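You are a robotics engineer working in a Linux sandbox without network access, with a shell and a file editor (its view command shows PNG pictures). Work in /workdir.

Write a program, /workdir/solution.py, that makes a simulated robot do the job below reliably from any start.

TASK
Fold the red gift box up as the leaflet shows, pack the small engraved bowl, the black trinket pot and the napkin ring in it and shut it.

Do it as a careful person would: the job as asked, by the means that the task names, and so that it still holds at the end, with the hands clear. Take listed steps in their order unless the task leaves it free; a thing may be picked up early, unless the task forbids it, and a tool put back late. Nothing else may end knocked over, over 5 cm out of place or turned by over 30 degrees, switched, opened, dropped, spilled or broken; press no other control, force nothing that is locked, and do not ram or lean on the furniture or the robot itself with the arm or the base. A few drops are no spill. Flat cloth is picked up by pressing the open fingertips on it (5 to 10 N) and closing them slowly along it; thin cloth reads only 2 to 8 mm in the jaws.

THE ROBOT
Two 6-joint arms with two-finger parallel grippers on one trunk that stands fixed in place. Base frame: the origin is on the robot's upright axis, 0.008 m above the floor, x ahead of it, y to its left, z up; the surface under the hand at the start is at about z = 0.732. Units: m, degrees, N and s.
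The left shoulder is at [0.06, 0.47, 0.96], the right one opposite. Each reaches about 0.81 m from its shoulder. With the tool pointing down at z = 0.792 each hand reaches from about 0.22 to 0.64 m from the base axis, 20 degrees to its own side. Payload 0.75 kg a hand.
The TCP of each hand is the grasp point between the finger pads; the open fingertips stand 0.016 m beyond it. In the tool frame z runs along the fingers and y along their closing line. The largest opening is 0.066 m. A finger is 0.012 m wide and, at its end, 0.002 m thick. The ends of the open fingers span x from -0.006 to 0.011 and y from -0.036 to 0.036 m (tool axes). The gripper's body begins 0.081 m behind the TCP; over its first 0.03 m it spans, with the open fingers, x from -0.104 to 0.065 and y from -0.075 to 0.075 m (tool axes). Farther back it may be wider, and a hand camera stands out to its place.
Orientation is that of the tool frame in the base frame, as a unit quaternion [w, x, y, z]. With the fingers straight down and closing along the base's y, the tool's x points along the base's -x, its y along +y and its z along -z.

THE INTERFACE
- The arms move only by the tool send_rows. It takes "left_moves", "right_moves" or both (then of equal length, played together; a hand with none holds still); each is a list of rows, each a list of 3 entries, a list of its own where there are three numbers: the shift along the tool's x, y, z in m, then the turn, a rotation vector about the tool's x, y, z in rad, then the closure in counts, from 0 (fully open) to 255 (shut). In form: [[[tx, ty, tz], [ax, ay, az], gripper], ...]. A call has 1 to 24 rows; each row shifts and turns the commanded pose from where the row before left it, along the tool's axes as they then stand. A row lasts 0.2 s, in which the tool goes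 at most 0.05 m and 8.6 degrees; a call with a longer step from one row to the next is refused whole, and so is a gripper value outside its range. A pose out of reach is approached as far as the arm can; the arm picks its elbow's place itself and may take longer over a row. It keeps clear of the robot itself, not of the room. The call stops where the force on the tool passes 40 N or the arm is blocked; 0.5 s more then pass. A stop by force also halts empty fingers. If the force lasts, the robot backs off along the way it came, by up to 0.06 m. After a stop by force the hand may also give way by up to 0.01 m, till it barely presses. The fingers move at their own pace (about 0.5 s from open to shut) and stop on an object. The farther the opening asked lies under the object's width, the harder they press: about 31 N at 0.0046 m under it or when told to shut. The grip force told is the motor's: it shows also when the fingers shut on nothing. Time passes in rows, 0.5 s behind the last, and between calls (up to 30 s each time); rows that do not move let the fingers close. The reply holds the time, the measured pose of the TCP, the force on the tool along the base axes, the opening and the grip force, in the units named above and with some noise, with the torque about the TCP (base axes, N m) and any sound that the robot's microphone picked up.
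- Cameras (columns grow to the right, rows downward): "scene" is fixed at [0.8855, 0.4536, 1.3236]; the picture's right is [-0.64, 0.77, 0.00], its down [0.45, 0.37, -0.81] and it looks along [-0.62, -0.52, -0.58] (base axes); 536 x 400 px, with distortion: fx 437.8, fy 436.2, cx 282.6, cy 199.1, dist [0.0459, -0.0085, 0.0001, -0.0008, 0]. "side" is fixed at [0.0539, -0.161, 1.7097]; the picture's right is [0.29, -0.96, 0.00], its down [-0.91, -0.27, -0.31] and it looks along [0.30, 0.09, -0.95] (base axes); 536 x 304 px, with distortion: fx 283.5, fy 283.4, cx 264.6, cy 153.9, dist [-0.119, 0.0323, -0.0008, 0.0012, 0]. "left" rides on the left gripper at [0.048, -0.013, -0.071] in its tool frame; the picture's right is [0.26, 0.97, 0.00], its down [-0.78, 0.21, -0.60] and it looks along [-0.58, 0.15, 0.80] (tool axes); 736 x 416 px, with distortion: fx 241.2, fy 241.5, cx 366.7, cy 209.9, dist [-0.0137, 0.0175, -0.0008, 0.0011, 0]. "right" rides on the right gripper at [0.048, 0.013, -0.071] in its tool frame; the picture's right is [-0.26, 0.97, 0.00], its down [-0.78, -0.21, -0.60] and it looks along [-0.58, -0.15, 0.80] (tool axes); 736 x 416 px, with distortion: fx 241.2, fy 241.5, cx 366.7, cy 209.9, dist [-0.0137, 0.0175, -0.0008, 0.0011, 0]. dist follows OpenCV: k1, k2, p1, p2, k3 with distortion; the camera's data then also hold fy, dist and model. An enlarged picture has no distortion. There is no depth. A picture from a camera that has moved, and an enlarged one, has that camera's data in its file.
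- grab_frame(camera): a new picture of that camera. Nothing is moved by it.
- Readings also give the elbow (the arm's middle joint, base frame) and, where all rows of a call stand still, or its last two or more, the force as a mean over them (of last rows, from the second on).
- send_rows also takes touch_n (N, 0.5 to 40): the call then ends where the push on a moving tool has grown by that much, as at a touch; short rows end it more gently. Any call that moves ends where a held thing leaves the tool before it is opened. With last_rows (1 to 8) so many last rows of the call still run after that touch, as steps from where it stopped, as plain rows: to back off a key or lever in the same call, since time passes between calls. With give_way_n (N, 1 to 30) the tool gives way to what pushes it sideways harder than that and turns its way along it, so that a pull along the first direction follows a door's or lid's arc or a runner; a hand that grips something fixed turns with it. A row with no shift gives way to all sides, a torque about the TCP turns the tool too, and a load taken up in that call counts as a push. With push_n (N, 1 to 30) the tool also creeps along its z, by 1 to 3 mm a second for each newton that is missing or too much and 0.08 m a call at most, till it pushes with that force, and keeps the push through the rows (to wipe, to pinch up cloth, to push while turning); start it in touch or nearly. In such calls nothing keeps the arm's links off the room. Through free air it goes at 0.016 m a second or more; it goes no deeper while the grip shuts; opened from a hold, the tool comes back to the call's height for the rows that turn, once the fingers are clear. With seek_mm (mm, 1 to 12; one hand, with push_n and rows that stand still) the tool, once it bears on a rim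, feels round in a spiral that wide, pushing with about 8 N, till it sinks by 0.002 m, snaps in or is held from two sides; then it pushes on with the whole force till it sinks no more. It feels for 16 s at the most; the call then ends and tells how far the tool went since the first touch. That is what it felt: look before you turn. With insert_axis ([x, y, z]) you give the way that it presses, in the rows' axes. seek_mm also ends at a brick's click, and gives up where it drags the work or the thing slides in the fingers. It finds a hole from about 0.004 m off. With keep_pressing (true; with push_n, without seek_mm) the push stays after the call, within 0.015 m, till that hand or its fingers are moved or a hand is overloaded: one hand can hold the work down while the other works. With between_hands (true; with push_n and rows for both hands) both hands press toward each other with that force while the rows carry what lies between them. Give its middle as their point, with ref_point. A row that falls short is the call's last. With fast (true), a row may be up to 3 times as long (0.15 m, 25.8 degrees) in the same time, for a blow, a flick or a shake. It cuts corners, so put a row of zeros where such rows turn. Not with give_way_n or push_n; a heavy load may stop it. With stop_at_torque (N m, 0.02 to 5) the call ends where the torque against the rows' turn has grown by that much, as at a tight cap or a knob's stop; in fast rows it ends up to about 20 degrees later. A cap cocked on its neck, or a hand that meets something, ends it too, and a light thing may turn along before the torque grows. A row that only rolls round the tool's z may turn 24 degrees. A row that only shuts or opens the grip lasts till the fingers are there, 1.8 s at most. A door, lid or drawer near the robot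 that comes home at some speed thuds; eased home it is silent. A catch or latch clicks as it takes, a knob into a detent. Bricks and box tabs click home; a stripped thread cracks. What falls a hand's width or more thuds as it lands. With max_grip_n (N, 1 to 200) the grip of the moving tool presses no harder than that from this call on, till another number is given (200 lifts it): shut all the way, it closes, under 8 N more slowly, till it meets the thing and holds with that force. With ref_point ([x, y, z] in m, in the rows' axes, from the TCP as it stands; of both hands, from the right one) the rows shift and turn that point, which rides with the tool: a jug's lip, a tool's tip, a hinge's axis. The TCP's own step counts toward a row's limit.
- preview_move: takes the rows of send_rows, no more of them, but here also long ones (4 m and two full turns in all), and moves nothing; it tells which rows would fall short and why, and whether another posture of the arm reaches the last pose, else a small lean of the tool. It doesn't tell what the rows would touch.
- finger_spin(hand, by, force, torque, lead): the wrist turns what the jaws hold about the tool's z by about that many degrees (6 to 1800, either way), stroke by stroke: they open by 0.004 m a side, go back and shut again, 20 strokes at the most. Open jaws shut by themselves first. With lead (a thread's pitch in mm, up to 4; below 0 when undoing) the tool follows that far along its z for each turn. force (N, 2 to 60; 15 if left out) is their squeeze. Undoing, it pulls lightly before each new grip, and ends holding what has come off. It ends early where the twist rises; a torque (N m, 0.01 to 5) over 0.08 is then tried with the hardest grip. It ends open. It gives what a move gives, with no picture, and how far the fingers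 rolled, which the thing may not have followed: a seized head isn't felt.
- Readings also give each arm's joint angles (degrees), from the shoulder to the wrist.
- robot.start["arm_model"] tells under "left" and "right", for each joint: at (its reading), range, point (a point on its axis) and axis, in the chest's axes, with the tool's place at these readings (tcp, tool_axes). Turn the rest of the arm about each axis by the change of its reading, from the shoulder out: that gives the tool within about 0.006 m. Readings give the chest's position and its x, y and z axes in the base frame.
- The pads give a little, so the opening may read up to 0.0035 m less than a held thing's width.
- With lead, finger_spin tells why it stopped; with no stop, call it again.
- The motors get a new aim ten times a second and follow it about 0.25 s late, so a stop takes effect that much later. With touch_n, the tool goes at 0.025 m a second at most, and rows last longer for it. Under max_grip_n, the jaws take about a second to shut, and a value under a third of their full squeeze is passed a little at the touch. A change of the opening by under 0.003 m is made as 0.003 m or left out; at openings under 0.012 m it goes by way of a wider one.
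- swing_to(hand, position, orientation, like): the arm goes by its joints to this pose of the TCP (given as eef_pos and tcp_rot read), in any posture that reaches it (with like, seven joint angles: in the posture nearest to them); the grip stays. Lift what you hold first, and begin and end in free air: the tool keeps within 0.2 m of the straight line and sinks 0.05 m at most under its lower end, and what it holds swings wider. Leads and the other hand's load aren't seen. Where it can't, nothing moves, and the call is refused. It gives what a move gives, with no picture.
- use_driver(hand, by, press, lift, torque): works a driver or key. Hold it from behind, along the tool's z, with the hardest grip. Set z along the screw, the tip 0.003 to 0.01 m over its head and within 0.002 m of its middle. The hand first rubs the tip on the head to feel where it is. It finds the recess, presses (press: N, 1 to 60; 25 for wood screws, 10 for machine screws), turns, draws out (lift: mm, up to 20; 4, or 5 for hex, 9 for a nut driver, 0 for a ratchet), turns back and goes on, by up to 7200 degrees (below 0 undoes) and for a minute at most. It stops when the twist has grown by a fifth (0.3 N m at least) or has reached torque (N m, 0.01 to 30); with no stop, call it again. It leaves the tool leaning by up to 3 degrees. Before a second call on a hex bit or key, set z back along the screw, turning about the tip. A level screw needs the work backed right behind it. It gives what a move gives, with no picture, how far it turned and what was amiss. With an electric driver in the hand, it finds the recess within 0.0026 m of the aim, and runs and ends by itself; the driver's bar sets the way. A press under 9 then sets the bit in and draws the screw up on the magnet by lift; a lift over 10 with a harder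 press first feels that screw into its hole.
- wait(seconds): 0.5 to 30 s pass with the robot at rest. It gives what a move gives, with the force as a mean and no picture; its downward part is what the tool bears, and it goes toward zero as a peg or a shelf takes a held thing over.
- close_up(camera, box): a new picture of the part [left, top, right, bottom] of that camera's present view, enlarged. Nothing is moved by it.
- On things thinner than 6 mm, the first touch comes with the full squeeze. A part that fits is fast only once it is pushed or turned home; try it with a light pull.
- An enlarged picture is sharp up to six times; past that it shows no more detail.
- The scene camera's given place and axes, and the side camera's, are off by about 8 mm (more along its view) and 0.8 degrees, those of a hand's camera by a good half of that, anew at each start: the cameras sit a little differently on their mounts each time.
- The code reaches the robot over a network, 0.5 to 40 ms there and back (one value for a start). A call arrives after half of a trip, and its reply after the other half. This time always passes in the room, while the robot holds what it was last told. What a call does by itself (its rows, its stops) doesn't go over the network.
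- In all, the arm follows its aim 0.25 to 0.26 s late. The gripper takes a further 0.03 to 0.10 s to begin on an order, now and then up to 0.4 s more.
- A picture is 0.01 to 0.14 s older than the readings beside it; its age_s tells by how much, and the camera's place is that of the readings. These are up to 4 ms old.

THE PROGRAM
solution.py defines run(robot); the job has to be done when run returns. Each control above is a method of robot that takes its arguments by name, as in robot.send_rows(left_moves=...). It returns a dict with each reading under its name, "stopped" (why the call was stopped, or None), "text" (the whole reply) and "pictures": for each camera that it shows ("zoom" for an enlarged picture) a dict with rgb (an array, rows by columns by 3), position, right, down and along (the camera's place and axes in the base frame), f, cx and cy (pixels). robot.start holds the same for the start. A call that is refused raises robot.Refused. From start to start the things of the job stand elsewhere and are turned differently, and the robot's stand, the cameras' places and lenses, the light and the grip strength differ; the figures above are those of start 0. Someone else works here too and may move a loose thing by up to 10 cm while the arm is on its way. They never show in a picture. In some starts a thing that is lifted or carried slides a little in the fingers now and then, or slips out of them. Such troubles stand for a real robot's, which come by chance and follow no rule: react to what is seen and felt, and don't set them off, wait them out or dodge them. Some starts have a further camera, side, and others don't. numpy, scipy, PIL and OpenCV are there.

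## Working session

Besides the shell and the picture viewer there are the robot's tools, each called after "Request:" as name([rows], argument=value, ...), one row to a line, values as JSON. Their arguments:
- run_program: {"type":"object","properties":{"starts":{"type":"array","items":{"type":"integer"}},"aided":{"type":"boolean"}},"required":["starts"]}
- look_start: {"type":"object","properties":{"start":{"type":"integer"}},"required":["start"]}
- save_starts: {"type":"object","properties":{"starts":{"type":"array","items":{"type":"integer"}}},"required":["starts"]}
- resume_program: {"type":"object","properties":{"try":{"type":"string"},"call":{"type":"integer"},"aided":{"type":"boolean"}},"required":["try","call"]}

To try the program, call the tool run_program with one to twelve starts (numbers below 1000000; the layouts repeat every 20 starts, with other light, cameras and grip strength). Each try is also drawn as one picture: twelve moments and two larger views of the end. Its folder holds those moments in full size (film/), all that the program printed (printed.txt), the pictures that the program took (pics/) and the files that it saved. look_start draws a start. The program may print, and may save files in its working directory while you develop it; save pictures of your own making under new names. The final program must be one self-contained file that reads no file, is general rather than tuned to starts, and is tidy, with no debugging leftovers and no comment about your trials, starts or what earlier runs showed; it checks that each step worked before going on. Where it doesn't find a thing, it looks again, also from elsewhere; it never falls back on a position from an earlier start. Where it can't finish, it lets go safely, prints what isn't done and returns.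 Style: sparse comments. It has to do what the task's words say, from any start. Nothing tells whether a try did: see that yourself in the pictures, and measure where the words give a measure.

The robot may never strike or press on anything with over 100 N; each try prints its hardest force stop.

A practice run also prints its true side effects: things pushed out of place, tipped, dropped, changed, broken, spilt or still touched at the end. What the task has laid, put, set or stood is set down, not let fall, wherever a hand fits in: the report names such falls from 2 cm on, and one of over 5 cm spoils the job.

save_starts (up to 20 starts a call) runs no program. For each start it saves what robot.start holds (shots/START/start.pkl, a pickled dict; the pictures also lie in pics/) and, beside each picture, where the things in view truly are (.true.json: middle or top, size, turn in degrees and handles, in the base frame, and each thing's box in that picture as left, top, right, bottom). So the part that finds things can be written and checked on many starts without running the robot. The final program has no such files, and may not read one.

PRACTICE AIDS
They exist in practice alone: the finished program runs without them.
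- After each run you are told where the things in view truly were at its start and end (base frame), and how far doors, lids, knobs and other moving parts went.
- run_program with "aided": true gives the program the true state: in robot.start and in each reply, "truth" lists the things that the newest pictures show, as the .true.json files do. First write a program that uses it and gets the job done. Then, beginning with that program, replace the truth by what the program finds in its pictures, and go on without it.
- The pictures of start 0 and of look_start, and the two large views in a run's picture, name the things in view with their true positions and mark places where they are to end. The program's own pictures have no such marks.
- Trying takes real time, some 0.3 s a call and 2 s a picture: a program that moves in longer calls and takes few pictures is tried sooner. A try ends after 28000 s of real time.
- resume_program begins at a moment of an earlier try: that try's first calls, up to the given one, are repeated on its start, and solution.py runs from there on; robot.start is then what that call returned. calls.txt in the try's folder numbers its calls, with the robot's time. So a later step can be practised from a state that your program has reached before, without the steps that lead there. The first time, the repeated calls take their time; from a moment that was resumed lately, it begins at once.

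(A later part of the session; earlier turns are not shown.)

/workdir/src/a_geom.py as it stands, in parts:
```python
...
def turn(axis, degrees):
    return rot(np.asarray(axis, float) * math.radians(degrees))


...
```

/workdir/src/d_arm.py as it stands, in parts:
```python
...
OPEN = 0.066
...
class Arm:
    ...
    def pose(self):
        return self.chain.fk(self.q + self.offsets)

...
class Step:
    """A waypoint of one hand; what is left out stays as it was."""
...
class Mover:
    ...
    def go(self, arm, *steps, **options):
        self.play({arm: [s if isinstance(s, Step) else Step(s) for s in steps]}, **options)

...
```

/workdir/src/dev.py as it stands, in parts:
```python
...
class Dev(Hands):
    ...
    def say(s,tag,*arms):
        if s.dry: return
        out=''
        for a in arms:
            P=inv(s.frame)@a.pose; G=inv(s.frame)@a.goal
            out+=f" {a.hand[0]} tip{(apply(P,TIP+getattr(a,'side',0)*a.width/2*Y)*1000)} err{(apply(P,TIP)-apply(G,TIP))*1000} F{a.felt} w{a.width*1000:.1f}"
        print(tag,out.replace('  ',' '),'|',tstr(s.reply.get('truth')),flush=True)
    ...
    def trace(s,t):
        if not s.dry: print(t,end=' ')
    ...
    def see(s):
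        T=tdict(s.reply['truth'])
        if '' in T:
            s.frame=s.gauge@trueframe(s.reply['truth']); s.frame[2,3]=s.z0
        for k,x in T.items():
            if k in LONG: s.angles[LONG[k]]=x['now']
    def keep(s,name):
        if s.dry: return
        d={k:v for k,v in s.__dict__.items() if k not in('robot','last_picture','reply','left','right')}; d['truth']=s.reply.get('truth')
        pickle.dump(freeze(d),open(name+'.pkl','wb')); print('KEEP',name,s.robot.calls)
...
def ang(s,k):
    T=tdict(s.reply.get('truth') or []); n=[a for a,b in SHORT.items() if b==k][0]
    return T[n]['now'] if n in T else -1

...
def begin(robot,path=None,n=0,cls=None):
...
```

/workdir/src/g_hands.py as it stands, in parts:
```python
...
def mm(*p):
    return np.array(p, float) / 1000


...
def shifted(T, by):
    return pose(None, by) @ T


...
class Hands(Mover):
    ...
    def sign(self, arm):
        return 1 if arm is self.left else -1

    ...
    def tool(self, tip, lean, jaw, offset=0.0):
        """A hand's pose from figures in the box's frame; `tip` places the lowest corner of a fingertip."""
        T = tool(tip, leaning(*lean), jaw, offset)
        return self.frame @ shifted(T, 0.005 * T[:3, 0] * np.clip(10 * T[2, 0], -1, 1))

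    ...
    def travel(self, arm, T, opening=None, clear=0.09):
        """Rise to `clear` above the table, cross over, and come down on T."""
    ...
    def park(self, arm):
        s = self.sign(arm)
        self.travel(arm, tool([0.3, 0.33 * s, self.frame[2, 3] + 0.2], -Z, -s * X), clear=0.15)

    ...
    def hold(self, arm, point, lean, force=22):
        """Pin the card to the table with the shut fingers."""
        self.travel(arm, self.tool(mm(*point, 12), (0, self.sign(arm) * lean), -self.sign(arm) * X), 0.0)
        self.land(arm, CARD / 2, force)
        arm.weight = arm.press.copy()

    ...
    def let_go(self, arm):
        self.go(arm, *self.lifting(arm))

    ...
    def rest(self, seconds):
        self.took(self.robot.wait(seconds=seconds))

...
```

```bash
cd /workdir && cat src/dev.py src/x.py; cat b build.py
```

```text
from g_hands import *  # BUILD-DROP
import pickle
np.set_printoptions(precision=1, suppress=True, linewidth=200)
DOWN=np.diag([-1.,1,-1])
SHORT={'front wall':'F','wall top':'T','inner wall':'I','back wall':'B','lid':'L','lid flap':'K','left side':'nS','right side':'fS','left front ear':'nFE','right front ear':'fFE','left back ear':'nBE','right back ear':'fBE','left lid wing':'nW','right lid wing':'fW'}
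def tdict(truth): return {x['name'].replace('red gift box','').strip():x for x in truth}
def trueframe(truth):
    T=tdict(truth)
    return pose(turn(Z,T['']['yaw']),T['']['centre'])
def tstr(truth,all=False):
    T=tdict(truth or [])
    s=' '.join(f"{SHORT[k]}={x['now']:.0f}" for k,x in T.items() if k in SHORT and (all or abs(x['now'])>0.5))
    if '' in T: s+=f" box{[round(c*1000) for c in T['']['centre']]} y{T['']['yaw']:.0f} t{T['']['tilt']}"
    return s
class Dev(Hands):
    n=0
    dry=False
    def say(s,tag,*arms):
        if s.dry: return
        out=''
        for a in arms:
            P=inv(s.frame)@a.pose; G=inv(s.frame)@a.goal
            out+=f" {a.hand[0]} tip{(apply(P,TIP+getattr(a,'side',0)*a.width/2*Y)*1000)} err{(apply(P,TIP)-apply(G,TIP))*1000} F{a.felt} w{a.width*1000:.1f}"
        print(tag,out.replace('  ',' '),'|',tstr(s.reply.get('truth')),flush=True)
    def snap(s,tag,p=(0,0,0),size=0.3,cam='scene'):
        if s.dry: return
        if cam in HANDS: sh=s.shot(cam)
        else:
            v=View(s.robot.start['pictures'][cam]) if not hasattr(s,'views') else s.views[cam]
            c=apply(inv(v.read),apply(s.frame,[p])); px=v.pixels(c)[0]; w=size/c[0,2]*v.f[0]/2; h=w*v.height/v.width
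            x0=min(max(0,px[0]-w),v.width-2*w); y0=min(max(0,px[1]-h),v.height-2*h)
            sh=s.shot(cam,[int(x0),int(y0),int(x0+2*w),int(y0+2*h)])
        im=sh.view.rgb[...,::-1].copy(); cv2.putText(im,str(tag),(5,22),0,.7,(0,255,255),2)
        cv2.imwrite(f's{s.n:03d}.jpg',im); s.n+=1
        return sh
    def trace(s,t):
        if not s.dry: print(t,end=' ')
    def note(s,tag,*arms): s.say(tag,*arms)
    def see(s):
        T=tdict(s.reply['truth'])
        if '' in T:
            s.frame=s.gauge@trueframe(s.reply['truth']); s.frame[2,3]=s.z0
        for k,x in T.items():
            if k in LONG: s.angles[LONG[k]]=x['now']
    def keep(s,name):
        if s.dry: return
        d={k:v for k,v in s.__dict__.items() if k not in('robot','last_picture','reply','left','right')}; d['truth']=s.reply.get('truth')
        pickle.dump(freeze(d),open(name+'.pkl','wb')); print('KEEP',name,s.robot.calls)
    def B(s,T): return s.frame@T
    def calib(s):
        s.frame=trueframe(s.robot.start['truth']); c=s.frame[:3,3]; shots=[]
        for h,a in s.arms.items(): a.seen_mount=fit_fingers(View(s.robot.start['pictures'][h]),a); a.mount=a.nominal_mount@twist(a.seen_mount[0])
        for a,sg in((s.left,1),(s.right,-1)): s.swing(a,pose(turn(Z,-45*sg)@DOWN,[0.3,0.3*sg,0.98]))
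        for a,sg in((s.right,-1),(s.left,1)):
            for yaw,lean,dy,hz in ((-90,20,.16,.2),(-30,15,.06,.2),(20,15,.1,.16),(-140,15,.08,.15),(-70,35,.1,.12),(-60,0,.15,.16)):
                p=c+[-0.02,sg*dy,hz]; d=unit((p-a.shoulder)*[1,1,0])
                for extra in range(0,60,5):
                    T=pose(turn(np.cross(d,Z),lean+extra)@turn(Z,yaw*sg)@DOWN,p)
                    q,ok=a.joints(T)
                    if ok and q[2]>30: break
                s.go(a,Step(T,speed=.04),Step(),Step()); shots.append(s.shot(a.hand))
            s.go(a,Step(pose(turn(Z,-45*sg)@DOWN,[0.3,0.3*sg,0.95]),speed=.04))
        s.frame,err=calibrate(shots,s.arms,s.frame,{})
        print('cal',np.round(err*10),s.frame[:3,3]*1000,s.left.offsets,s.right.offsets)
        s.gauge=s.frame@inv(trueframe(s.robot.start['truth'])); s.z0=s.frame[2,3]; s.angles={k:0. for k in FOLDS}; s.views={k:View(p) for k,p in s.robot.start['pictures'].items()}
        #print('mounts',[((inv(a.nominal_mount)@a.mount)[:3,3]*1000,a.seen_mount[0][:3]*1000) for a in s.arms.values()])
    def resync(s,*arms):
        for a in arms:
            a.command=read_pose(s.reply,a.hand); a.aim=a.q.copy(); a.lead=np.zeros(6); a.press=np.zeros(3)
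    def home(s,*arms):
        for a in arms or (s.left,s.right):
            sg=1 if a is s.left else -1
            s.swing(a,pose(turn(Z,-45*sg)@DOWN,[0.3,0.3*sg,0.98]))
def tipsnap(s,a,tag,side=1,half=62):
    if s.dry: return
    px=s.views[a.hand].pixels(apply(inv(a.mount),[[.0025,side*a.width/2,.016]]))[0]; h=half*416/736
    sh=s.shot(a.hand,[int(px[0]-half),int(px[1]-h),int(px[0]+half),int(px[1]+h)]); im=np.clip(255*(sh.view.rgb[...,::-1]/255.)**.7,0,255).astype('uint8').copy()
    cv2.putText(im,str(tag),(5,32),0,1.1,(0,255,255),2); cv2.imwrite(f's{s.n:03d}.jpg',im); s.n+=1

def ang(s,k):
    T=tdict(s.reply.get('truth') or []); n=[a for a,b in SHORT.items() if b==k][0]
    return T[n]['now'] if n in T else -1

LONG={'front wall':'front','wall top':'top','inner wall':'inner','back wall':'back','lid':'lid','lid flap':'tuck','left side':'near_side','right side':'far_side','left front ear':'near_front_ear','right front ear':'far_front_ear','left back ear':'near_back_ear','right back ear':'far_back_ear','left lid wing':'near_wing','right lid wing':'far_wing'}
class Counted:
    def __init__(s,r,n=0): s.r=r; s.calls=n; s.start=r.start; s.Refused=r.Refused
    def __getattr__(s,k):
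        f=getattr(s.r,k)
        def g(**a): s.calls+=1; return f(**a)
        return g
def freeze(o):
    if type(o).__name__ in('Arm','Chain','View','Shot'): return ('OBJ',type(o).__name__,freeze(o.__dict__))
    if isinstance(o,dict): return {k:freeze(v) for k,v in o.items()}
    return o
def thaw(o):
    if isinstance(o,tuple) and len(o)==3 and isinstance(o[0],str) and o[0]=='OBJ':
        c=globals()[o[1]]; x=c.__new__(c); x.__dict__.update(thaw(o[2])); return x
    if isinstance(o,dict): return {k:thaw(v) for k,v in o.items()}
    return o
def begin(robot,path=None,n=0,cls=None):
    cls=cls or Dev
    if getattr(robot,'dry',False) is True:
        s=robot.s=cls(robot); s.dry=True; s.frame=trueframe(robot.start['truth']); s.gauge=np.eye(4); s.z0=s.frame[2,3]; s.angles={k:0. for k in FOLDS}
        for a,sg in((s.left,1),(s.right,-1)): s.swing(a,pose(turn(Z,-45*sg)@DOWN,[0.3,0.3*sg,0.95]))
        return s
    if not path:
        s=cls(Counted(robot)); s.calib(); s.took(s.robot.wait(seconds=.5)); s.shot('side'); s.reply=dict(s.reply,truth=s.last_picture['truth']); return s
    import glob
    s=cls.__new__(cls); s.__dict__.update(thaw(pickle.load(open(glob.glob('/workdir/runs/'+path+'.pkl')[0],'rb')))); s.robot=Counted(robot,n); s.reply=dict(robot.start); s.reply.setdefault('truth',s.truth); s.n=0
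    s.left,s.right=s.arms['left'],s.arms['right']
    return s
def drag(s,x,y,yaw=None):
    s.see(); F=inv(s.gauge)@s.frame; a=math.degrees(math.atan2(F[1,0],F[0,0]))
    if yaw is not None and abs(yaw-a)>2:
        s.swivel(s.left if (a-yaw)*(F[0,3]-x)<0 else s.right,yaw-a); s.see(); s.say('turned'); s.park(s.left); s.park(s.right); F=inv(s.gauge)@s.frame
    arm=s.slide(np.array([x-F[0,3],y-F[1,3],0])); s.see(); s.say('moved'); return arm
def dwell(s,t,k):
    s.took(s.robot.wait(seconds=t)); print('dwell',t,ang(s,k))
from dev import *  # BUILD-DROP
def run(robot):
    s=begin(robot,'042*/c',100); L,R=s.left,s.right; L.side=0
    if s.dry: s.frame=pose(turn(Z,-7),[.34,.06,s.z0]); s.angles['near_side']=s.angles['far_side']=86
    s.park(L); s.let_go(R); s.hold(R,(0,-30),25)
    for sx in (1,-1):
        s.phase=f'b{sx}'; s.fold_ear(L,sx,1); s.see(); s.say('done')
    s.park(L); s.let_go(R); s.park(R); s.see(); s.hold(L,(0,40),28)
    for sx in (1,-1):
        s.phase=f'f{sx}'; s.fold_ear(R,sx,-1); s.see(); s.say('done')
    s.keep('d'); s.snap('ears',size=.45); s.phase='front'; R.side=1
    s.fold_front(); s.park(R); s.let_go(L); s.park(L); s.see(); s.keep('e'); s.say('end'); s.snap('end',size=.4)
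#!/bin/sh
cd /workdir && python3 build.py a_geom b_model c_vision d_arm e_track g_hands dev x && python3 tools/dry.py "$@"
import sys,re
out=[]
for f in sys.argv[1:]:
    t=open(f'/workdir/src/{f}.py').read()
    t=''.join(l for l in t.splitlines(True) if 'BUILD-DROP' not in l).strip('\n')
    out.append(t)
open('/workdir/solution.py','w').write('\n\n\n'.join(out)+'\n')
compile(open('/workdir/solution.py').read(),'s','exec')
```

```bash
cd /workdir && cat src/e_track.py; cat tools/dry.py tools/mont.py
```

```text
from d_arm import *  # BUILD-DROP


ANCESTRY = np.zeros((len(NAMES), len(FOLDS)))
for _i, _k in enumerate(NAMES):
    while _k != "floor":
        ANCESTRY[_i, FOLDS.index(_k)] = 1
        _k = PANELS[_k][0]


def first_hit(poses, origin, points):
    """For the ray to each point, where it first meets the card (1 at the point itself, inf if nowhere)."""
    nearest = np.full(len(points), np.inf)
    for k, T in poses.items():
        o, d = apply(inv(T), origin), (points - origin) @ T[:3, :3]
        s = (math.copysign(CARD / 2, o[2]) - o[2]) / (d[:, 2] + 1e-12)
        flat = o[:2] + s[:, None] * d[:, :2]
        hit = (s > 0) & inside(PANELS[k][3], flat)
        if k == "floor":
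            hit &= ~(inside(SLOTS[0], flat) | inside(SLOTS[1], flat))
        nearest[hit] = np.minimum(nearest[hit], s[hit])
    return nearest


class Shot:
    def __init__(self, picture, camera, arm=None):
        self.view, self.camera, self.arm = View(picture), camera, arm
        if arm:
            self.q = arm.chain.ik(self.view.read @ inv(arm.nominal_mount), arm.q)[0]
        view = self.view
        dull = (view.redness < 0.35 * view.smooth[..., 0]) & (view.smooth.max(2) < 90) | (view.smooth.max(2) < 60)
        dark = cv2.morphologyEx(dull.astype(np.uint8), cv2.MORPH_OPEN, np.ones((9, 9), np.uint8))
        self.hidden = cv2.dilate(dark, np.ones((5, 5), np.uint8)).astype(np.float32)


def find_edges(shot, cam, poses, reach):
    """Match the visible cut edges with red borders in the picture, up to `reach` pixels off."""
    view, eye = shot.view, cam[:3, 3]
    T = np.array([poses[k] for k in NAMES])[CUT_OWNER]
    mid = np.einsum("nij,nj->ni", T[:, :3, :3], CUT_POINT) + T[:, :3, 3]
    out = np.einsum("nij,nj->ni", T[:, :3, :3], CUT_NORMAL)
    facing = ((eye - mid) * T[:, :3, 2]).sum(1) / np.linalg.norm(eye - mid, axis=1)
    local = CUT_POINT + np.outer(np.sign(facing) * CARD / 2, Z)
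    P = mid + T[:, :3, 2] * local[:, 2:]
    to_cam = inv(cam)
    seen = apply(to_cam, P)
    px = view.pixels(seen)
    ok = view.within(px) & (seen[:, 2] > 0.03) & (np.abs(facing) > 0.1)
    owner, local, P, out, px, T, depth = (a[ok] for a in (CUT_OWNER, local, P, out, px, T, seen[:, 2]))
    if len(P) == 0:
        return owner, local, px, px, 0
    tangent = view.pixels(apply(to_cam, P + 1e-4 * np.cross(T[:, :3, 2], out))) - px
    n = np.c_[tangent[:, 1], -tangent[:, 0]] / (np.linalg.norm(tangent, axis=1)[:, None] + 1e-12)
    outward = ((view.pixels(apply(to_cam, P + 1e-4 * out)) - px) * n).sum(1) / 1e-4
    n *= np.sign(outward)[:, None]
    per_pixel = out / np.maximum(np.abs(outward), 1.0)[:, None]
    ok = first_hit(poses, eye, P - 0.5 * per_pixel) > 1 - 0.002 / depth
    clear = np.isinf(first_hit(poses, eye, P + max(2.0, 0.5 * reach) * per_pixel))
    ray = (eye - P) / np.linalg.norm(eye - P, axis=1)[:, None]
    rim = CARD * (ray * out).sum(1) * view.f[0] / depth > 1.5
    ok &= clear | (rim & (reach <= 6))
    ok &= sample(shot.hidden, px[None])[0] < 0.5
    owner, local, px, n = owner[ok], local[ok], px[ok], n[ok]
    if len(px) == 0:
        return owner, local, px, n, 0
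    s = np.arange(-reach - 1, reach + 1.01, 0.5)
    line = px[:, None] + n[:, None] * s[None, :, None]
    profile = sample(view.redness, line)
    drop = profile[:, :-4] - profile[:, 4:]
    drop[(sample(shot.hidden, line)[:, 2:-2] > 0.1) | ~view.within(line)[:, 2:-2]] = 0
    best = np.argmax(drop * (1 - 0.3 * (s[2:-2] / reach) ** 2), 1)
    i, k = np.arange(len(best)), np.clip(best, 1, drop.shape[1] - 2)
    a, b, c = drop[i, k - 1], drop[i, k], drop[i, k + 1]
    found = (b > 14) & (k == best) & (np.minimum(a, c) > 0)
    shift = s[2:-2][k] + 0.5 * np.clip(0.5 * (a - c) / (a - 2 * b + c - 1e-6), -1, 1)
    return owner[found], local[found], (px + n * shift[:, None])[found], n[found], len(px)


def edge_residuals(view, cam, poses, match):
    """Pixel distances of the matches, their points, and the gradient with respect to each point."""
    owner, local, target, n = match[:4]
    T = np.array([poses[k] for k in NAMES])[owner]
    P = np.einsum("nij,nj->ni", T[:, :3, :3], local) + T[:, :3, 3]
    to_cam = inv(cam)
    r = ((view.pixels(apply(to_cam, P)) - target) * n).sum(1)
    g = np.array([((view.pixels(apply(to_cam, P + 1e-5 * e)) - target) * n).sum(1) - r for e in np.eye(3)]).T / 1e-5
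    return r, P, g


def by_motion(P, g, T):
    """Change of the residuals as their points move by a twist in the frame T."""
    return np.c_[g @ T[:3, :3], np.cross(P - T[:3, 3], g) @ T[:3, :3]]


def by_turns(P, g, points, axes):
    return np.einsum("nji,ni->nj", np.cross(axes[None], P[:, None] - points[None]), g) * math.pi / 180


def robust(r, floor=0.5):
    scale = max(floor, 1.5 * np.median(np.abs(r)))
    return 1 / (scale * (1 + (r / (1.5 * scale)) ** 2)) ** 2


def fit_fingers(view, arm):
    """The camera's place on the hand, from the outline of the open fingers: a twist and its information matrix."""
    lines = [((7.5, 1.85, 16), (0.2, 0.445, -1), (1, 0.5, 0.4), 3, 30), ((7.5, 0, 16), (-1, 0, 0), (0, -1, 1), 2, 8),
             ((-2.5, 0, 16), (-0.34, 0.1, -1), (-1, -1, 0.2), 3, 30)]
    rows = np.array([[(np.array(p) + t * np.array(d)) / 1000 + arm.width / 2 * Y, d, out]
                     for p, d, out, a, b in lines for t in np.linspace(a, b, 10)])
    P, along, out = np.moveaxis(np.vstack([rows, rows * [1, -1, 1]]), 1, 0)
    x, prior = np.zeros(6), np.eye(6) / 0.005 ** 2
    for reach in (35, 25, 15, 8, 4, 3):
        cam = arm.nominal_mount @ twist(x)
        px, ahead, beside, *moved = (view.pixels(apply(inv(cam), P + 1e-5 * d)) for d in (0, along, out, X, Y, Z))
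        n = (ahead - px)[:, ::-1] * [1, -1]
        n *= (np.sign(((beside - px) * n).sum(1)) / np.linalg.norm(n, axis=1))[:, None]
        s = np.arange(-reach - 1, reach + 1.01, 0.25)
        profile = sample(view.smooth[..., 0], px[:, None] + n[:, None] * s[None, :, None])
        rise = profile[:, 8:] - profile[:, :-8]
        best = (rise / (profile[:, :-8] + 20) if reach > 6 else rise).argmax(1)
        ok = rise[np.arange(len(best)), best] > 12
        r = -s[4:-4][best][ok]
        J = -by_motion(P, np.array([((m - px) * n).sum(1) for m in moved]).T / 1e-5, cam)[ok]
        step = np.zeros(6)
        for _ in range(8):
            w = robust(r + J @ step, 0.3)
            H = J.T @ (J * w[:, None]) + prior
            step = -np.linalg.solve(H, J.T @ (w * r) + prior @ x)
        x += step
    return x, np.linalg.inv(np.linalg.inv(H) * 4 + np.diag([2e-4] * 3 + [5e-4] * 3) ** 2)


def calibrate(shots, arms, frame, fixed, reaches=(40, 30, 20, 12, 8, 5, 3, 3, 2)):
    """Fit the flat blank's place, the joints' offsets and the cameras' mounts to all the shots at once."""
    spread = [0.05, 0.05, 0.03, 1e-4, 1e-4, 0.3]
    first = {}
    for name in [*HANDS, *fixed]:
        first[name] = len(spread)
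        spread += [0.02] * 6 + [0.7, 0.6, 0.7, 2.5, 2.0, 2.0] if name in HANDS else [0.01] * 3 + [0.012] * 3
    spread = np.array(spread)
    x = np.zeros(len(spread))
    for hand, arm in arms.items():
        mount = inv(arm.nominal_mount) @ arm.mount
        x[first[hand]:first[hand] + 12] = np.r_[mount[:3, 3], rotvec(mount[:3, :3]), arm.offsets]
    for name, T in fixed.items():
        x[first[name]:first[name] + 6] = np.r_[T[:3, 3], rotvec(T[:3, :3])]
    slack = np.diag(1 / np.array([3e-4] * 3 + [1e-3] * 3) ** 2)

    def camera(shot):
        i = first[shot.camera]
        if not shot.arm:
            return shot.view.read @ twist(x[i:i + 6]), None, None
        T, points, axes = shot.arm.chain.links(shot.q + x[i + 6:i + 12])
        return T @ shot.arm.nominal_mount @ twist(x[i:i + 6]), points, axes

    for reach in reaches:
        poses = panel_poses(frame @ twist(x[:6]), {})
        matches = [find_edges(shot, camera(shot)[0], poses, reach) for shot in shots]
        for _ in range(3):
            poses = panel_poses(frame @ twist(x[:6]), {})
            H, b, errors = np.diag(1 / spread ** 2), x / spread ** 2, []
            for hand, arm in arms.items():
                own, (mount, sure) = slice(first[hand], first[hand] + 6), arm.seen_mount
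                H[own, own] += sure
                b[own] += sure @ (x[own] - mount)
            for shot, match in zip(shots, matches):
                if len(match[0]) < 20:
                    errors.append(np.inf)
                    continue
                cam, points, axes = camera(shot)
                r, P, g = edge_residuals(shot.view, cam, poses, match)
                i, J = first[shot.camera], np.zeros((len(r), len(x)))
                J[:, :6] = by_motion(P, g, poses["floor"])
                J[:, i:i + 6] = own = -by_motion(P, g, cam)
                if shot.arm:
                    J[:, i + 6:i + 12] = -by_turns(P, g, points, axes)
                w = robust(r) / 3
                link = J.T @ (own * w[:, None]) @ np.linalg.inv(own.T @ (own * w[:, None]) + slack)
                H += J.T @ (J * w[:, None]) - link @ own.T @ (J * w[:, None])
                b += J.T @ (w * r) - link @ own.T @ (w * r)
                errors.append(np.median(np.abs(r)))
            x -= np.linalg.solve(H, b)
    for hand, arm in arms.items():
        i = first[hand]
        arm.mount, arm.offsets = arm.nominal_mount @ twist(x[i:i + 6]), x[i + 6:i + 12].copy()
    for name in fixed:
        fixed[name] = twist(x[first[name]:first[name] + 6])
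    return frame @ twist(x[:6]), np.array(errors)
"dry run of solution.py against a perfect robot; prints clearances per call group"
import sys,json,glob,pickle,traceback; sys.path.insert(0,'/workdir/tools')
import numpy as np
from scipy.spatial import cKDTree
from scipy.spatial.transform import Rotation
G={'__name__':'sol'}; exec(compile(open('/workdir/solution.py').read(),'solution.py','exec'),G)
for k in 'pose apply inv turn X Y Z PANELS NAMES panel_poses inside Failed'.split(): globals()[k]=G[k]
def layout(n):
    d={}
    for f in sorted(glob.glob(f'/workdir/shots/{n}/pics/*.true.json')):
        for t in json.load(open(f))['things']: d.setdefault(t['name'],t)
    return d
def boxpts(x,y,z,st=8):
    g=np.stack(np.meshgrid(*[np.linspace(a,b,max(2,int((b-a)/st)+1)) for a,b in(x,y,z)],indexing='ij'),-1); m=np.ones(g.shape[:3],bool); m[1:-1,1:-1,1:-1]=0; return g[m]/1000
BODY=np.vstack([boxpts((-20,20),(-75,75),(-111,-81)),boxpts((-104,-55),(-22,22),(-130,-88)),boxpts((-60,-20),(-22,22),(-130,-110)),boxpts((35,65),(-28,28),(-95,-65)),boxpts((-30,30),(-30,30),(-220,-111))])
FING=np.array([[x,y,16-d] for d in np.r_[0:45:3,45:98:6] for e in[min(d,45)] for x in np.linspace(-2.5-.34*e,7.5+.2*e,4) for y in(.1*e,1.85+.445*e)])/1000
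def fingers(w): f=FING+[0,w/2,0]; return np.vstack([f,f*[1,-1,1]])
def panelpts(k):
    o=PANELS[k][3]; lo,hi=o.min(0),o.max(0); g=np.stack(np.meshgrid(np.arange(lo[0],hi[0],.005),np.arange(lo[1],hi[1],.005)),-1).reshape(-1,2); g=g[inside(o,g)]
    e=np.vstack([np.linspace(a,b,int(np.linalg.norm(b-a)/.003)+2) for a,b in zip(o,np.roll(o,-1,0))]); g=np.vstack([g,e]); return np.c_[g,np.zeros(len(g))]
PP={k:panelpts(k) for k in NAMES}
class Mock:
    class Refused(Exception): pass
    def __init__(m,n):
        m.start=pickle.load(open(f'/workdir/shots/{n}/start.pkl','rb')); m.lay=layout(n); m.start['truth']=list(m.lay.values()); m.log={}; m.dry=True; m.rows=0
    def reply(m):
        r={'stopped':None,'text':'','truth':[],'pictures':{}}
        for h,a in m.s.arms.items():
            T=a.chain.fk(a.aim); x,y,z,w=Rotation.from_matrix(T[:3,:3]).as_quat(); q=np.zeros(7); q[a.chain.real]=a.aim
            r.update({h+'_eef_pos':T[:3,3],h+'_tcp_rot':[w,x,y,z],h+'_joint angles':q,h+'_width':max(a.opening,getattr(a,'dry_width',0)),h+'_force':[0,0,0],h+'_grip_force':0})
        return r
    def send_rows(m,**k): m.rows+=max(len(v) for n,v in k.items() if n.endswith('moves')); return m.reply()
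    def wait(m,**k): return m.reply()
    def swing_to(m,hand,like,**k):
        a=m.s.arms[hand]; a.aim=np.array(like)[a.chain.real]; return m.reply()
    def check(m):
        s=m.s; st=[f.name for f in traceback.extract_stack() if f.filename=='solution.py']; fr=[f for f in traceback.extract_stack() if f.filename=='solution.py']
        i=max(j for j,f in enumerate(fr) if f.name not in('lead_to','play','go','braced','travel','land','park','let_go','<listcomp>','<dictcomp>'))
        tag=(getattr(s,'phase',''),fr[i].name,fr[i+1].name if fr[i+1].name in('travel','park') else '')
        L=m.log.setdefault(tag,{}); P={}
        def rec(k,v): L[k]=min(L.get(k,9),v)
        ps=panel_poses(s.frame,s.angles); card=cKDTree(np.vstack([apply(ps[k],PP[k]) for k in NAMES]))
        for h,a in s.arms.items():
            T,pts,_=a.chain.links(a.aim); b=apply(T,BODY); f=apply(T,fingers(a.opening)); P[h]=np.vstack([b,f]); o=np.maximum(P[h]-[.165,9,.83],0)
            rec(h[0]+'plate',np.linalg.norm(o,axis=1).min()); rec(h[0]+'body',min(card.query(b)[0].min(),b[:,2].min()-s.frame[2,3])); rec(h[0]+'fing',card.query(f)[0].min())
            rec(h[0]+'reach',.59-np.linalg.norm(pts[4]-pts[1])); rec(h[0]+'roll',(175-np.abs(a.aim[[3,5]]).max())/1000); rec(h[0]+'pitch',abs(a.aim[4])/1000)
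            rec(h[0]+'xmax',-(P[h][:,0]-.36*(P[h][:,2]-s.frame[2,3])).max())
        rec('hands',cKDTree(P['left']).query(P['right'])[0].min())
def dry(n,show=True):
    m=Mock(n); orig=G['Arm'].lead_to; cnt=[0]
    def hook(a,T,f):
        r=orig(a,T,f); cnt[0]+=1
        if show and cnt[0]%3==0: m.check()
        return r
    G['Arm'].lead_to=hook
    try: G['run'](m)
    except Exception: print(n,traceback.format_exc()[-900:])
    G['Arm'].lead_to=orig
    lim={'plate':30,'body':25,'reach':22,'roll':12,'pitch':15,'ands':30}
    for tag,L in m.log.items():
        out=' '.join(f'{k}={abs(v)*1000:.0f}' if 'xmax' in k else f'{k}={v*1000:.0f}' for k,v in L.items() if v*1000<lim.get(k[1:],-540 if 'xmax' in k else 5 if tag[2] else -1))
        if out: print(n,*tag,':',out)
    print(n,'rows',m.rows)
if __name__=='__main__':
    for n in eval(sys.argv[1]): dry(n,len(sys.argv)<3)
import sys,glob,cv2,numpy as np
d=sorted(glob.glob('/workdir/runs/*'))[-1] if len(sys.argv)<2 or sys.argv[1]=='-' else glob.glob('/workdir/runs/'+sys.argv[1]+'*')[0]
fs=sorted(glob.glob(d+'/s[0-9]*.jpg'))
if len(sys.argv)>2 and sys.argv[2]!='-': fs=[fs[i] for i in eval('np.r_['+sys.argv[2]+']') if i<len(fs)]
cols=int(sys.argv[3]) if len(sys.argv)>3 else 3
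W=int(sys.argv[4]) if len(sys.argv)>4 else 480
H=max(int(W*cv2.imread(f).shape[0]/cv2.imread(f).shape[1]) for f in fs); ims=[]
for f in fs:
    im=cv2.imread(f); k=min(W/im.shape[1],H/im.shape[0]); im=cv2.resize(im,None,fx=k,fy=k,interpolation=cv2.INTER_AREA)[:H,:W]
    ims.append(cv2.copyMakeBorder(im,0,H-im.shape[0],0,W-im.shape[1],0))
ims+=[ims[0]*0]*(-len(ims)%cols)
cv2.imwrite('/tmp/a.png',np.vstack([np.hstack(ims[i:i+cols]) for i in range(0,len(ims),cols)])); print(d,len(fs))
```

```bash
cd /workdir && cat runs/043_start11/printed.txt | cut -c1-260; ls runs/043_start11 shots/11 shots/11/pics; python3 tools/mont.py 043 - 4 400
```

```text
ear  l tip[21.2 56.5 13.7] err[0.2 1.4 2.7] F[ 1.8 -3.3 -11.4] w65.9 | fBE=139 fS=82 nS=86 fFE=-7 nFE=-12 nBE=-12 box[339, 59, 742] y-6 t0
done  | fBE=81 nS=86 fS=76 nBE=-12 fFE=-7 nFE=-12 box[339, 59, 742] y-6 t0
ear  l tip[-19.9 56.1 13. ] err[1.1 1. 2.1] F[ 0.8 -2.8 -10.4] w65.9 | nBE=136 fBE=81 nS=85 fS=76 fFE=-7 nFE=-12 box[339, 58, 742] y-6 t0
done  | nBE=79 fBE=81 fS=76 nS=79 fFE=-7 nFE=-12 box[339, 58, 742] y-6 t0
ear  r tip[ 22.3 -57.4 11.6] err[ 1.3 -2.3 0.6] F[-0.2 -0.1 -1.6] w65.9 | fFE=140 fBE=81 nBE=79 fS=81 nS=79 nFE=-12 box[338, 55, 742] y-6 t0
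done  | fFE=82 nBE=79 fBE=81 fS=74 nS=79 nFE=-12 box[338, 55, 742] y-6 t0
ear  r tip[-19.7 -57.9 11.9] err[ 1.3 -2.8 0.9] F[ 0.6 1.5 -4.5] w65.9 | nFE=139 nBE=79 fBE=81 fFE=82 nS=84 fS=74 box[338, 55, 742] y-6 t0
done  | nFE=82 fBE=81 nBE=79 fFE=82 fS=74 nS=78 box[338, 55, 742] y-6 t0
KEEP d 125
edge  r tip[  3. -132.7  5.5] err[ 2.3 -2.7 1.7] F[ 0.9  9. -10.6] w66.2 | fBE=81 nBE=79 fFE=82 nFE=82 fS=74 nS=78 box[338, 55, 742] y-6 t0
9,-0/9; edge  r tip[  2.8 -132.5  5.3] err[ 2.3 -2.5 1.6] F[ 1.2 6.8 -7.3] w66.2 | fBE=81 nBE=79 fFE=82 nFE=82 fS=74 nS=78 box[338, 55, 742] y-6 t0
59/0 4,-0/6; 59/7 5,0/7; 59/15 5,-0/8; 59/22 5,-1/8; 58/31 6,-0/10; 57/46 5,-0/11; lifted  r tip[  2.4 -114.2  47.4] err[ 2.1 -1.2 1.9] F[0.1 3.5 5. ] w65.9 | I=36 T=15 fBE=81 nBE=79 fFE=82 nFE=82 fS=74 nS=78 box[338, 55, 742] y-6 t0
set  | I=14 T=1 fBE=81 nBE=79 fFE=82 nFE=82 fS=74 nS=78 box[338, 55, 742] y-6 t0
front  r tip[  1.2 -177.9  43.5] err[ 1.2 -1.1 1.9] F[ -0.5  4.5 -15.8] w0.0 | I=32 T=12 fBE=81 nBE=79 F=9 fS=74 nS=78 fFE=82 nFE=82 box[338, 55, 742] y-6 t0
front  r tip[  1.3 -122.6  84.4] err[ 1.2 -2.3 1.5] F[ 2.  8.9 -17.9] w40.0 | I=43 T=16 F=44 fBE=81 nBE=79 fFE=82 nFE=82 fS=74 nS=78 box[338, 55, 742] y-6 t0
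front  r tip[ 1.7 -57.2 80.6] err[ 1.6 -0.9 3.9] F[ 1.  5.7 -10.9] w50.3 | T=14 I=36 F=93 fBE=81 nBE=79 fFE=102 nFE=105 fS=75 nS=78 box[338, 55, 742] y-6 t0
front  r tip[ 2.1 -46.4 70. ] err[ 2.1 -0.5 3.9] F[ 1.9 7.9 -9.6] w47.0 | T=23 I=44 F=96 fFE=116 fBE=81 nBE=79 nFE=123 fS=74 nS=76 box[338, 55, 742] y-6 t0
front  r tip[ 2.2 -42.7 64.6] err[ 2.4 2. 13.7] F[ 1.3  4.5 -11.1] w46.6 | T=28 I=47 F=97 fFE=120 fBE=81 nBE=79 nFE=127 fS=75 nS=75 box[338, 55, 742] y-6 t0
front  r tip[ 2.4 -43.2 63. ] err[ 2.6 5.9 27.7] F[ 3.5  6.6 -17. ] w41.4 | I=50 T=28 F=97 fFE=122 fBE=81 nBE=79 nFE=124 fS=76 nS=75 box[338, 56, 742] y-6 t0
front  r tip[ 3.3 -44.1 61.2] err[ 3.4 12.5 37.3] F[ 2.8  2. -15.3] w36.6 | I=61 T=20 F=98 fBE=81 fFE=130 nBE=79 nFE=125 fS=75 nS=76 box[338, 56, 742] y-6 t0
front  r tip[ 5.9 -56.4 59.6] err[ 5.9 15.3 42.5] F[ 1.5  1.9 -14.8] w17.8 | T=31 I=47 F=100 fBE=81 nBE=79 fFE=141 nFE=140 fS=74 nS=74 box[338, 56, 742] y-6 t0
shut  r tip[ 6.5 -65.8 57.1] err[ 6.5 14.8 40.6] F[ 0.9  1. -14.6] w0.0 | T=46 I=31 F=105 fBE=81 nBE=79 fFE=153 nFE=153 fS=70 nS=70 box[338, 56, 742] y-6 t0
[] done  r tip[ 1.5 -66.9 89.5] err[ 1.5 -1.3 3. ] F[-0.5 0.4 7. ] w30.0 | I=33 T=28 F=77 fBE=81 nBE=79 fFE=90 nFE=90 fS=68 nS=70 box[338, 56, 742] y-6 t0
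KEEP e 162
end  | nBE=79 fBE=81 I=30 T=25 nS=70 F=61 box[338, 56, 742] y-6 t0
runs/043_start11:
calls.txt
d.pkl
e.pkl
film
film.png
pics
printed.txt
s000.jpg
s001.jpg
s002.jpg
s003.jpg
s004.jpg
s005.jpg
s006.jpg
s007.jpg
s008.jpg
s009.jpg
solution.py

shots/11:
pics
start.pkl

shots/11/pics:
000_left.json
000_left.png
000_left.true.json
000_right.json
000_right.png
000_right.true.json
000_scene.json
000_scene.png
000_scene.true.json
000_side.json
000_side.png
000_side.true.json
/workdir/runs/043_start11 10
```

View /tmp/a.png

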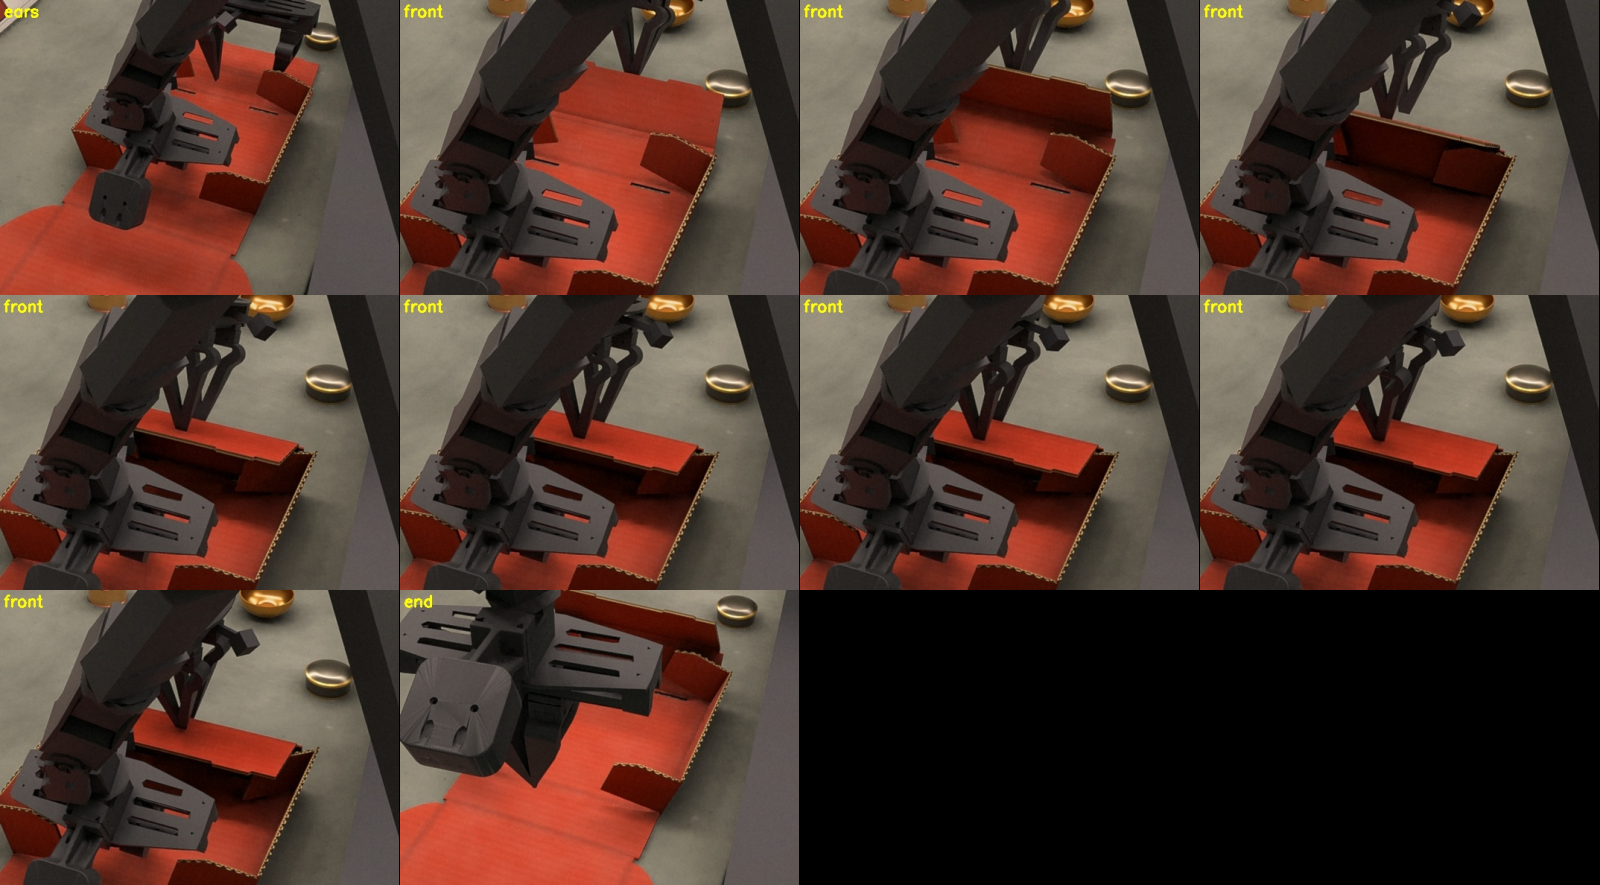

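```bash
cd /workdir && python3 - <<'E'
import json,glob
d={}
for f in sorted(glob.glob('shots/11/pics/*.true.json')):
    for t in json.load(open(f))['things']: d.setdefault(t['name'],t)
for k,v in d.items(): print({a:b for a,b in v.items() if a!='box'})
E
ls *.png /tmp/*.png 2>/dev/null | head -40
```

```text
{'name': 'red gift box', 'centre': [0.422, 0.003, 0.742], 'size': [0.193, 0.173, 0.003], 'yaw': -14.0, 'tilt': 0, 'foot_top_z': [0.741, 0.744]}
{'name': 'small engraved bowl', 'centre': [0.322, -0.313, 0.752], 'size': [0.061, 0.061, 0.023], 'yaw': -149.0, 'tilt': 0, 'foot_top_z': [0.741, 0.764]}
{'name': 'red gift box inside', 'top': [0.422, 0.005, 0.744], 'size': [0.166, 0.136], 'yaw': -14.0}
{'name': 'black trinket pot', 'centre': [0.232, -0.185, 0.752], 'size': [0.048, 0.048, 0.022], 'yaw': -84.0, 'tilt': 0, 'foot_top_z': [0.741, 0.763]}
{'name': 'napkin ring', 'centre': [0.5, -0.292, 0.753], 'size': [0.045, 0.045, 0.023], 'yaw': -84.0, 'tilt': 0, 'foot_top_z': [0.741, 0.764]}
{'name': 'red gift box left side', 'centre': [0.303, 0.034, 0.742], 'moves': 'turns', 'axis': [0.25, 0.97, 0.0], 'pivot': [0.329, 0.027, 0.742], 'now': 0.0, 'shut_open': [90.0, 0.0]}
{'name': 'red gift box left front ear', 'centre': [0.275, -0.075, 0.742], 'handles': [[0.28, -0.1, 0.742]], 'moves': 'turns', 'axis': [-0.97, 0.25, 0.0], 'pivot': [0.282, -0.047, 0.742], 'now': -0.0, 'shut_open': [90.0, 0.0]}
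{'name': 'red gift box inner wall', 'centre': [0.379, -0.164, 0.742], 'handles': [[0.375, -0.181, 0.742]], 'moves': 'turns', 'axis': [-0.97, 0.25, 0.0], 'pivot': [0.386, -0.138, 0.742], 'now': -0.0, 'shut_open': [90.0, 0.0]}
{'name': 'red gift box left back ear', 'centre': [0.331, 0.143, 0.742], 'handles': [[0.346, 0.162, 0.742]], 'moves': 'turns', 'axis': [0.97, -0.25, 0.0], 'pivot': [0.323, 0.115, 0.742], 'now': 0.0, 'shut_open': [90.0, 0.0]}
{'name': 'red gift box front wall', 'centre': [0.394, -0.106, 0.742], 'moves': 'turns', 'axis': [-0.97, 0.25, 0.0], 'pivot': [0.401, -0.081, 0.742], 'now': -0.0, 'shut_open': [90.0, 0.0]}
{'name': 'red gift box wall top', 'centre': [0.387, -0.135, 0.742], 'moves': 'turns', 'axis': [-0.97, 0.25, 0.0], 'pivot': [0.388, -0.132, 0.742], 'now': -0.0, 'shut_open': [90.0, 0.0]}
{'name': 'red gift box back wall', 'centre': [0.45, 0.113, 0.742], 'moves': 'turns', 'axis': [0.97, -0.25, 0.0], 'pivot': [0.443, 0.087, 0.742], 'now': -0.0, 'shut_open': [90.0, 0.0]}
{'name': 'red gift box left lid wing', 'centre': [0.368, 0.249, 0.742], 'handles': [[0.356, 0.265, 0.742]], 'moves': 'turns', 'axis': [0.25, 0.97, 0.0], 'pivot': [0.388, 0.241, 0.742], 'now': 0.0, 'shut_open': [90.0, 0.0]}
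{'name': 'red gift box right front ear', 'centre': [0.513, -0.136, 0.742], 'handles': [[0.504, -0.157, 0.742]], 'moves': 'turns', 'axis': [-0.97, 0.25, 0.0], 'pivot': [0.521, -0.108, 0.742], 'now': -0.0, 'shut_open': [90.0, 0.0]}
{'name': 'red gift box right side', 'centre': [0.541, -0.027, 0.742], 'moves': 'turns', 'axis': [-0.25, -0.97, 0.0], 'pivot': [0.516, -0.02, 0.742], 'now': 0.0, 'shut_open': [90.0, 0.0]}
{'name': 'red gift box lid', 'centre': [0.477, 0.218, 0.742], 'moves': 'turns', 'axis': [0.97, -0.25, 0.0], 'pivot': [0.457, 0.139, 0.742], 'now': 0.0, 'shut_open': [90.0, 0.0]}
/tmp/a.png
/tmp/b.png
/tmp/sc0.png
/tmp/sc1.png
```

```bash
cd /workdir
cat > src/x.py <<'E'
from dev import *  # BUILD-DROP
def ear(s,arm,sx,sy,back,show=True):
    def at(x,y,z=10): return Step(s.tool(mm(sx*(x-33),sy*y,z),(0,sy*11),-s.sign(arm)*X),speed=.007)
    S='fS' if sx>0 else 'nS'; E=S[0]+('BE' if sy>0 else 'FE')
    def tr(): s.trace(f"{ang(s,E):.0f}/{ang(s,S):.0f}")
    s.travel(arm,at(121,123).T,OPEN); tr()
    for g in ([at(98,125),at(82,122)],[at(67,114),at(57,100)],[at(54,80)],[at(54,60),Step()]): s.go(arm,*g); tr()
    s.rest(6); s.trace('rest'); tr()
    for p in back: s.go(arm,at(*p)); tr()
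    s.go(arm,Step(shifted(arm.goal,.06*Z))); tr(); s.trace('\n')
    s.angles[("far" if sx > 0 else "near") + ("_back_ear" if sy > 0 else "_front_ear")] = 82
def repush(s,arm,sx,y=0):
    S='fS' if sx>0 else 'nS'
    def at(x): return Step(s.tool(mm(sx*(x-33),y,38),(sx*5,0),-s.sign(arm)*X),speed=.004)
    s.travel(arm,at(122).T,OPEN)
    for x in (105,99,95,92): s.go(arm,at(x),Step()); s.trace(f"{ang(s,S):.0f}")
    s.rest(5); s.go(arm,at(120)); s.trace(f"-> {ang(s,S):.0f}\n")
def run(robot):
    s=begin(robot,'042*/c',100); L,R=s.left,s.right; L.side=0
    if s.dry: s.frame=pose(turn(Z,-7),[.34,.06,s.z0]); s.angles['near_side']=s.angles['far_side']=86
    s.park(L); s.let_go(R); s.hold(R,(0,-40),28)
    s.phase='b'
    ear(s,L,1,1,[(47,72),(43,88),(44,105)]); s.see()
    ear(s,L,-1,1,[(52,72),(52,85),(52,110)]); s.see()
    s.phase='re'
    repush(s,L,-1,50)
    s.park(L); s.let_go(R); s.park(R); s.see(); s.hold(L,(0,40),28)
    s.phase='f'
    ear(s,R,1,-1,[(47,72,8),(43,88,6),(44,105,5)]); s.see()
    ear(s,R,-1,-1,[(44,60),(35,68),(30,85)]); s.see()
    s.say('end'); s.keep('d')
E
./b [11] | grep -v 'fing=.$'
```

```text
11 b ear  : hands=28
11 re repush  : hands=19
11 f ear travel : lfing=2 rplate=14
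11 f ear  : rplate=15 hands=28
11 rows 325
```

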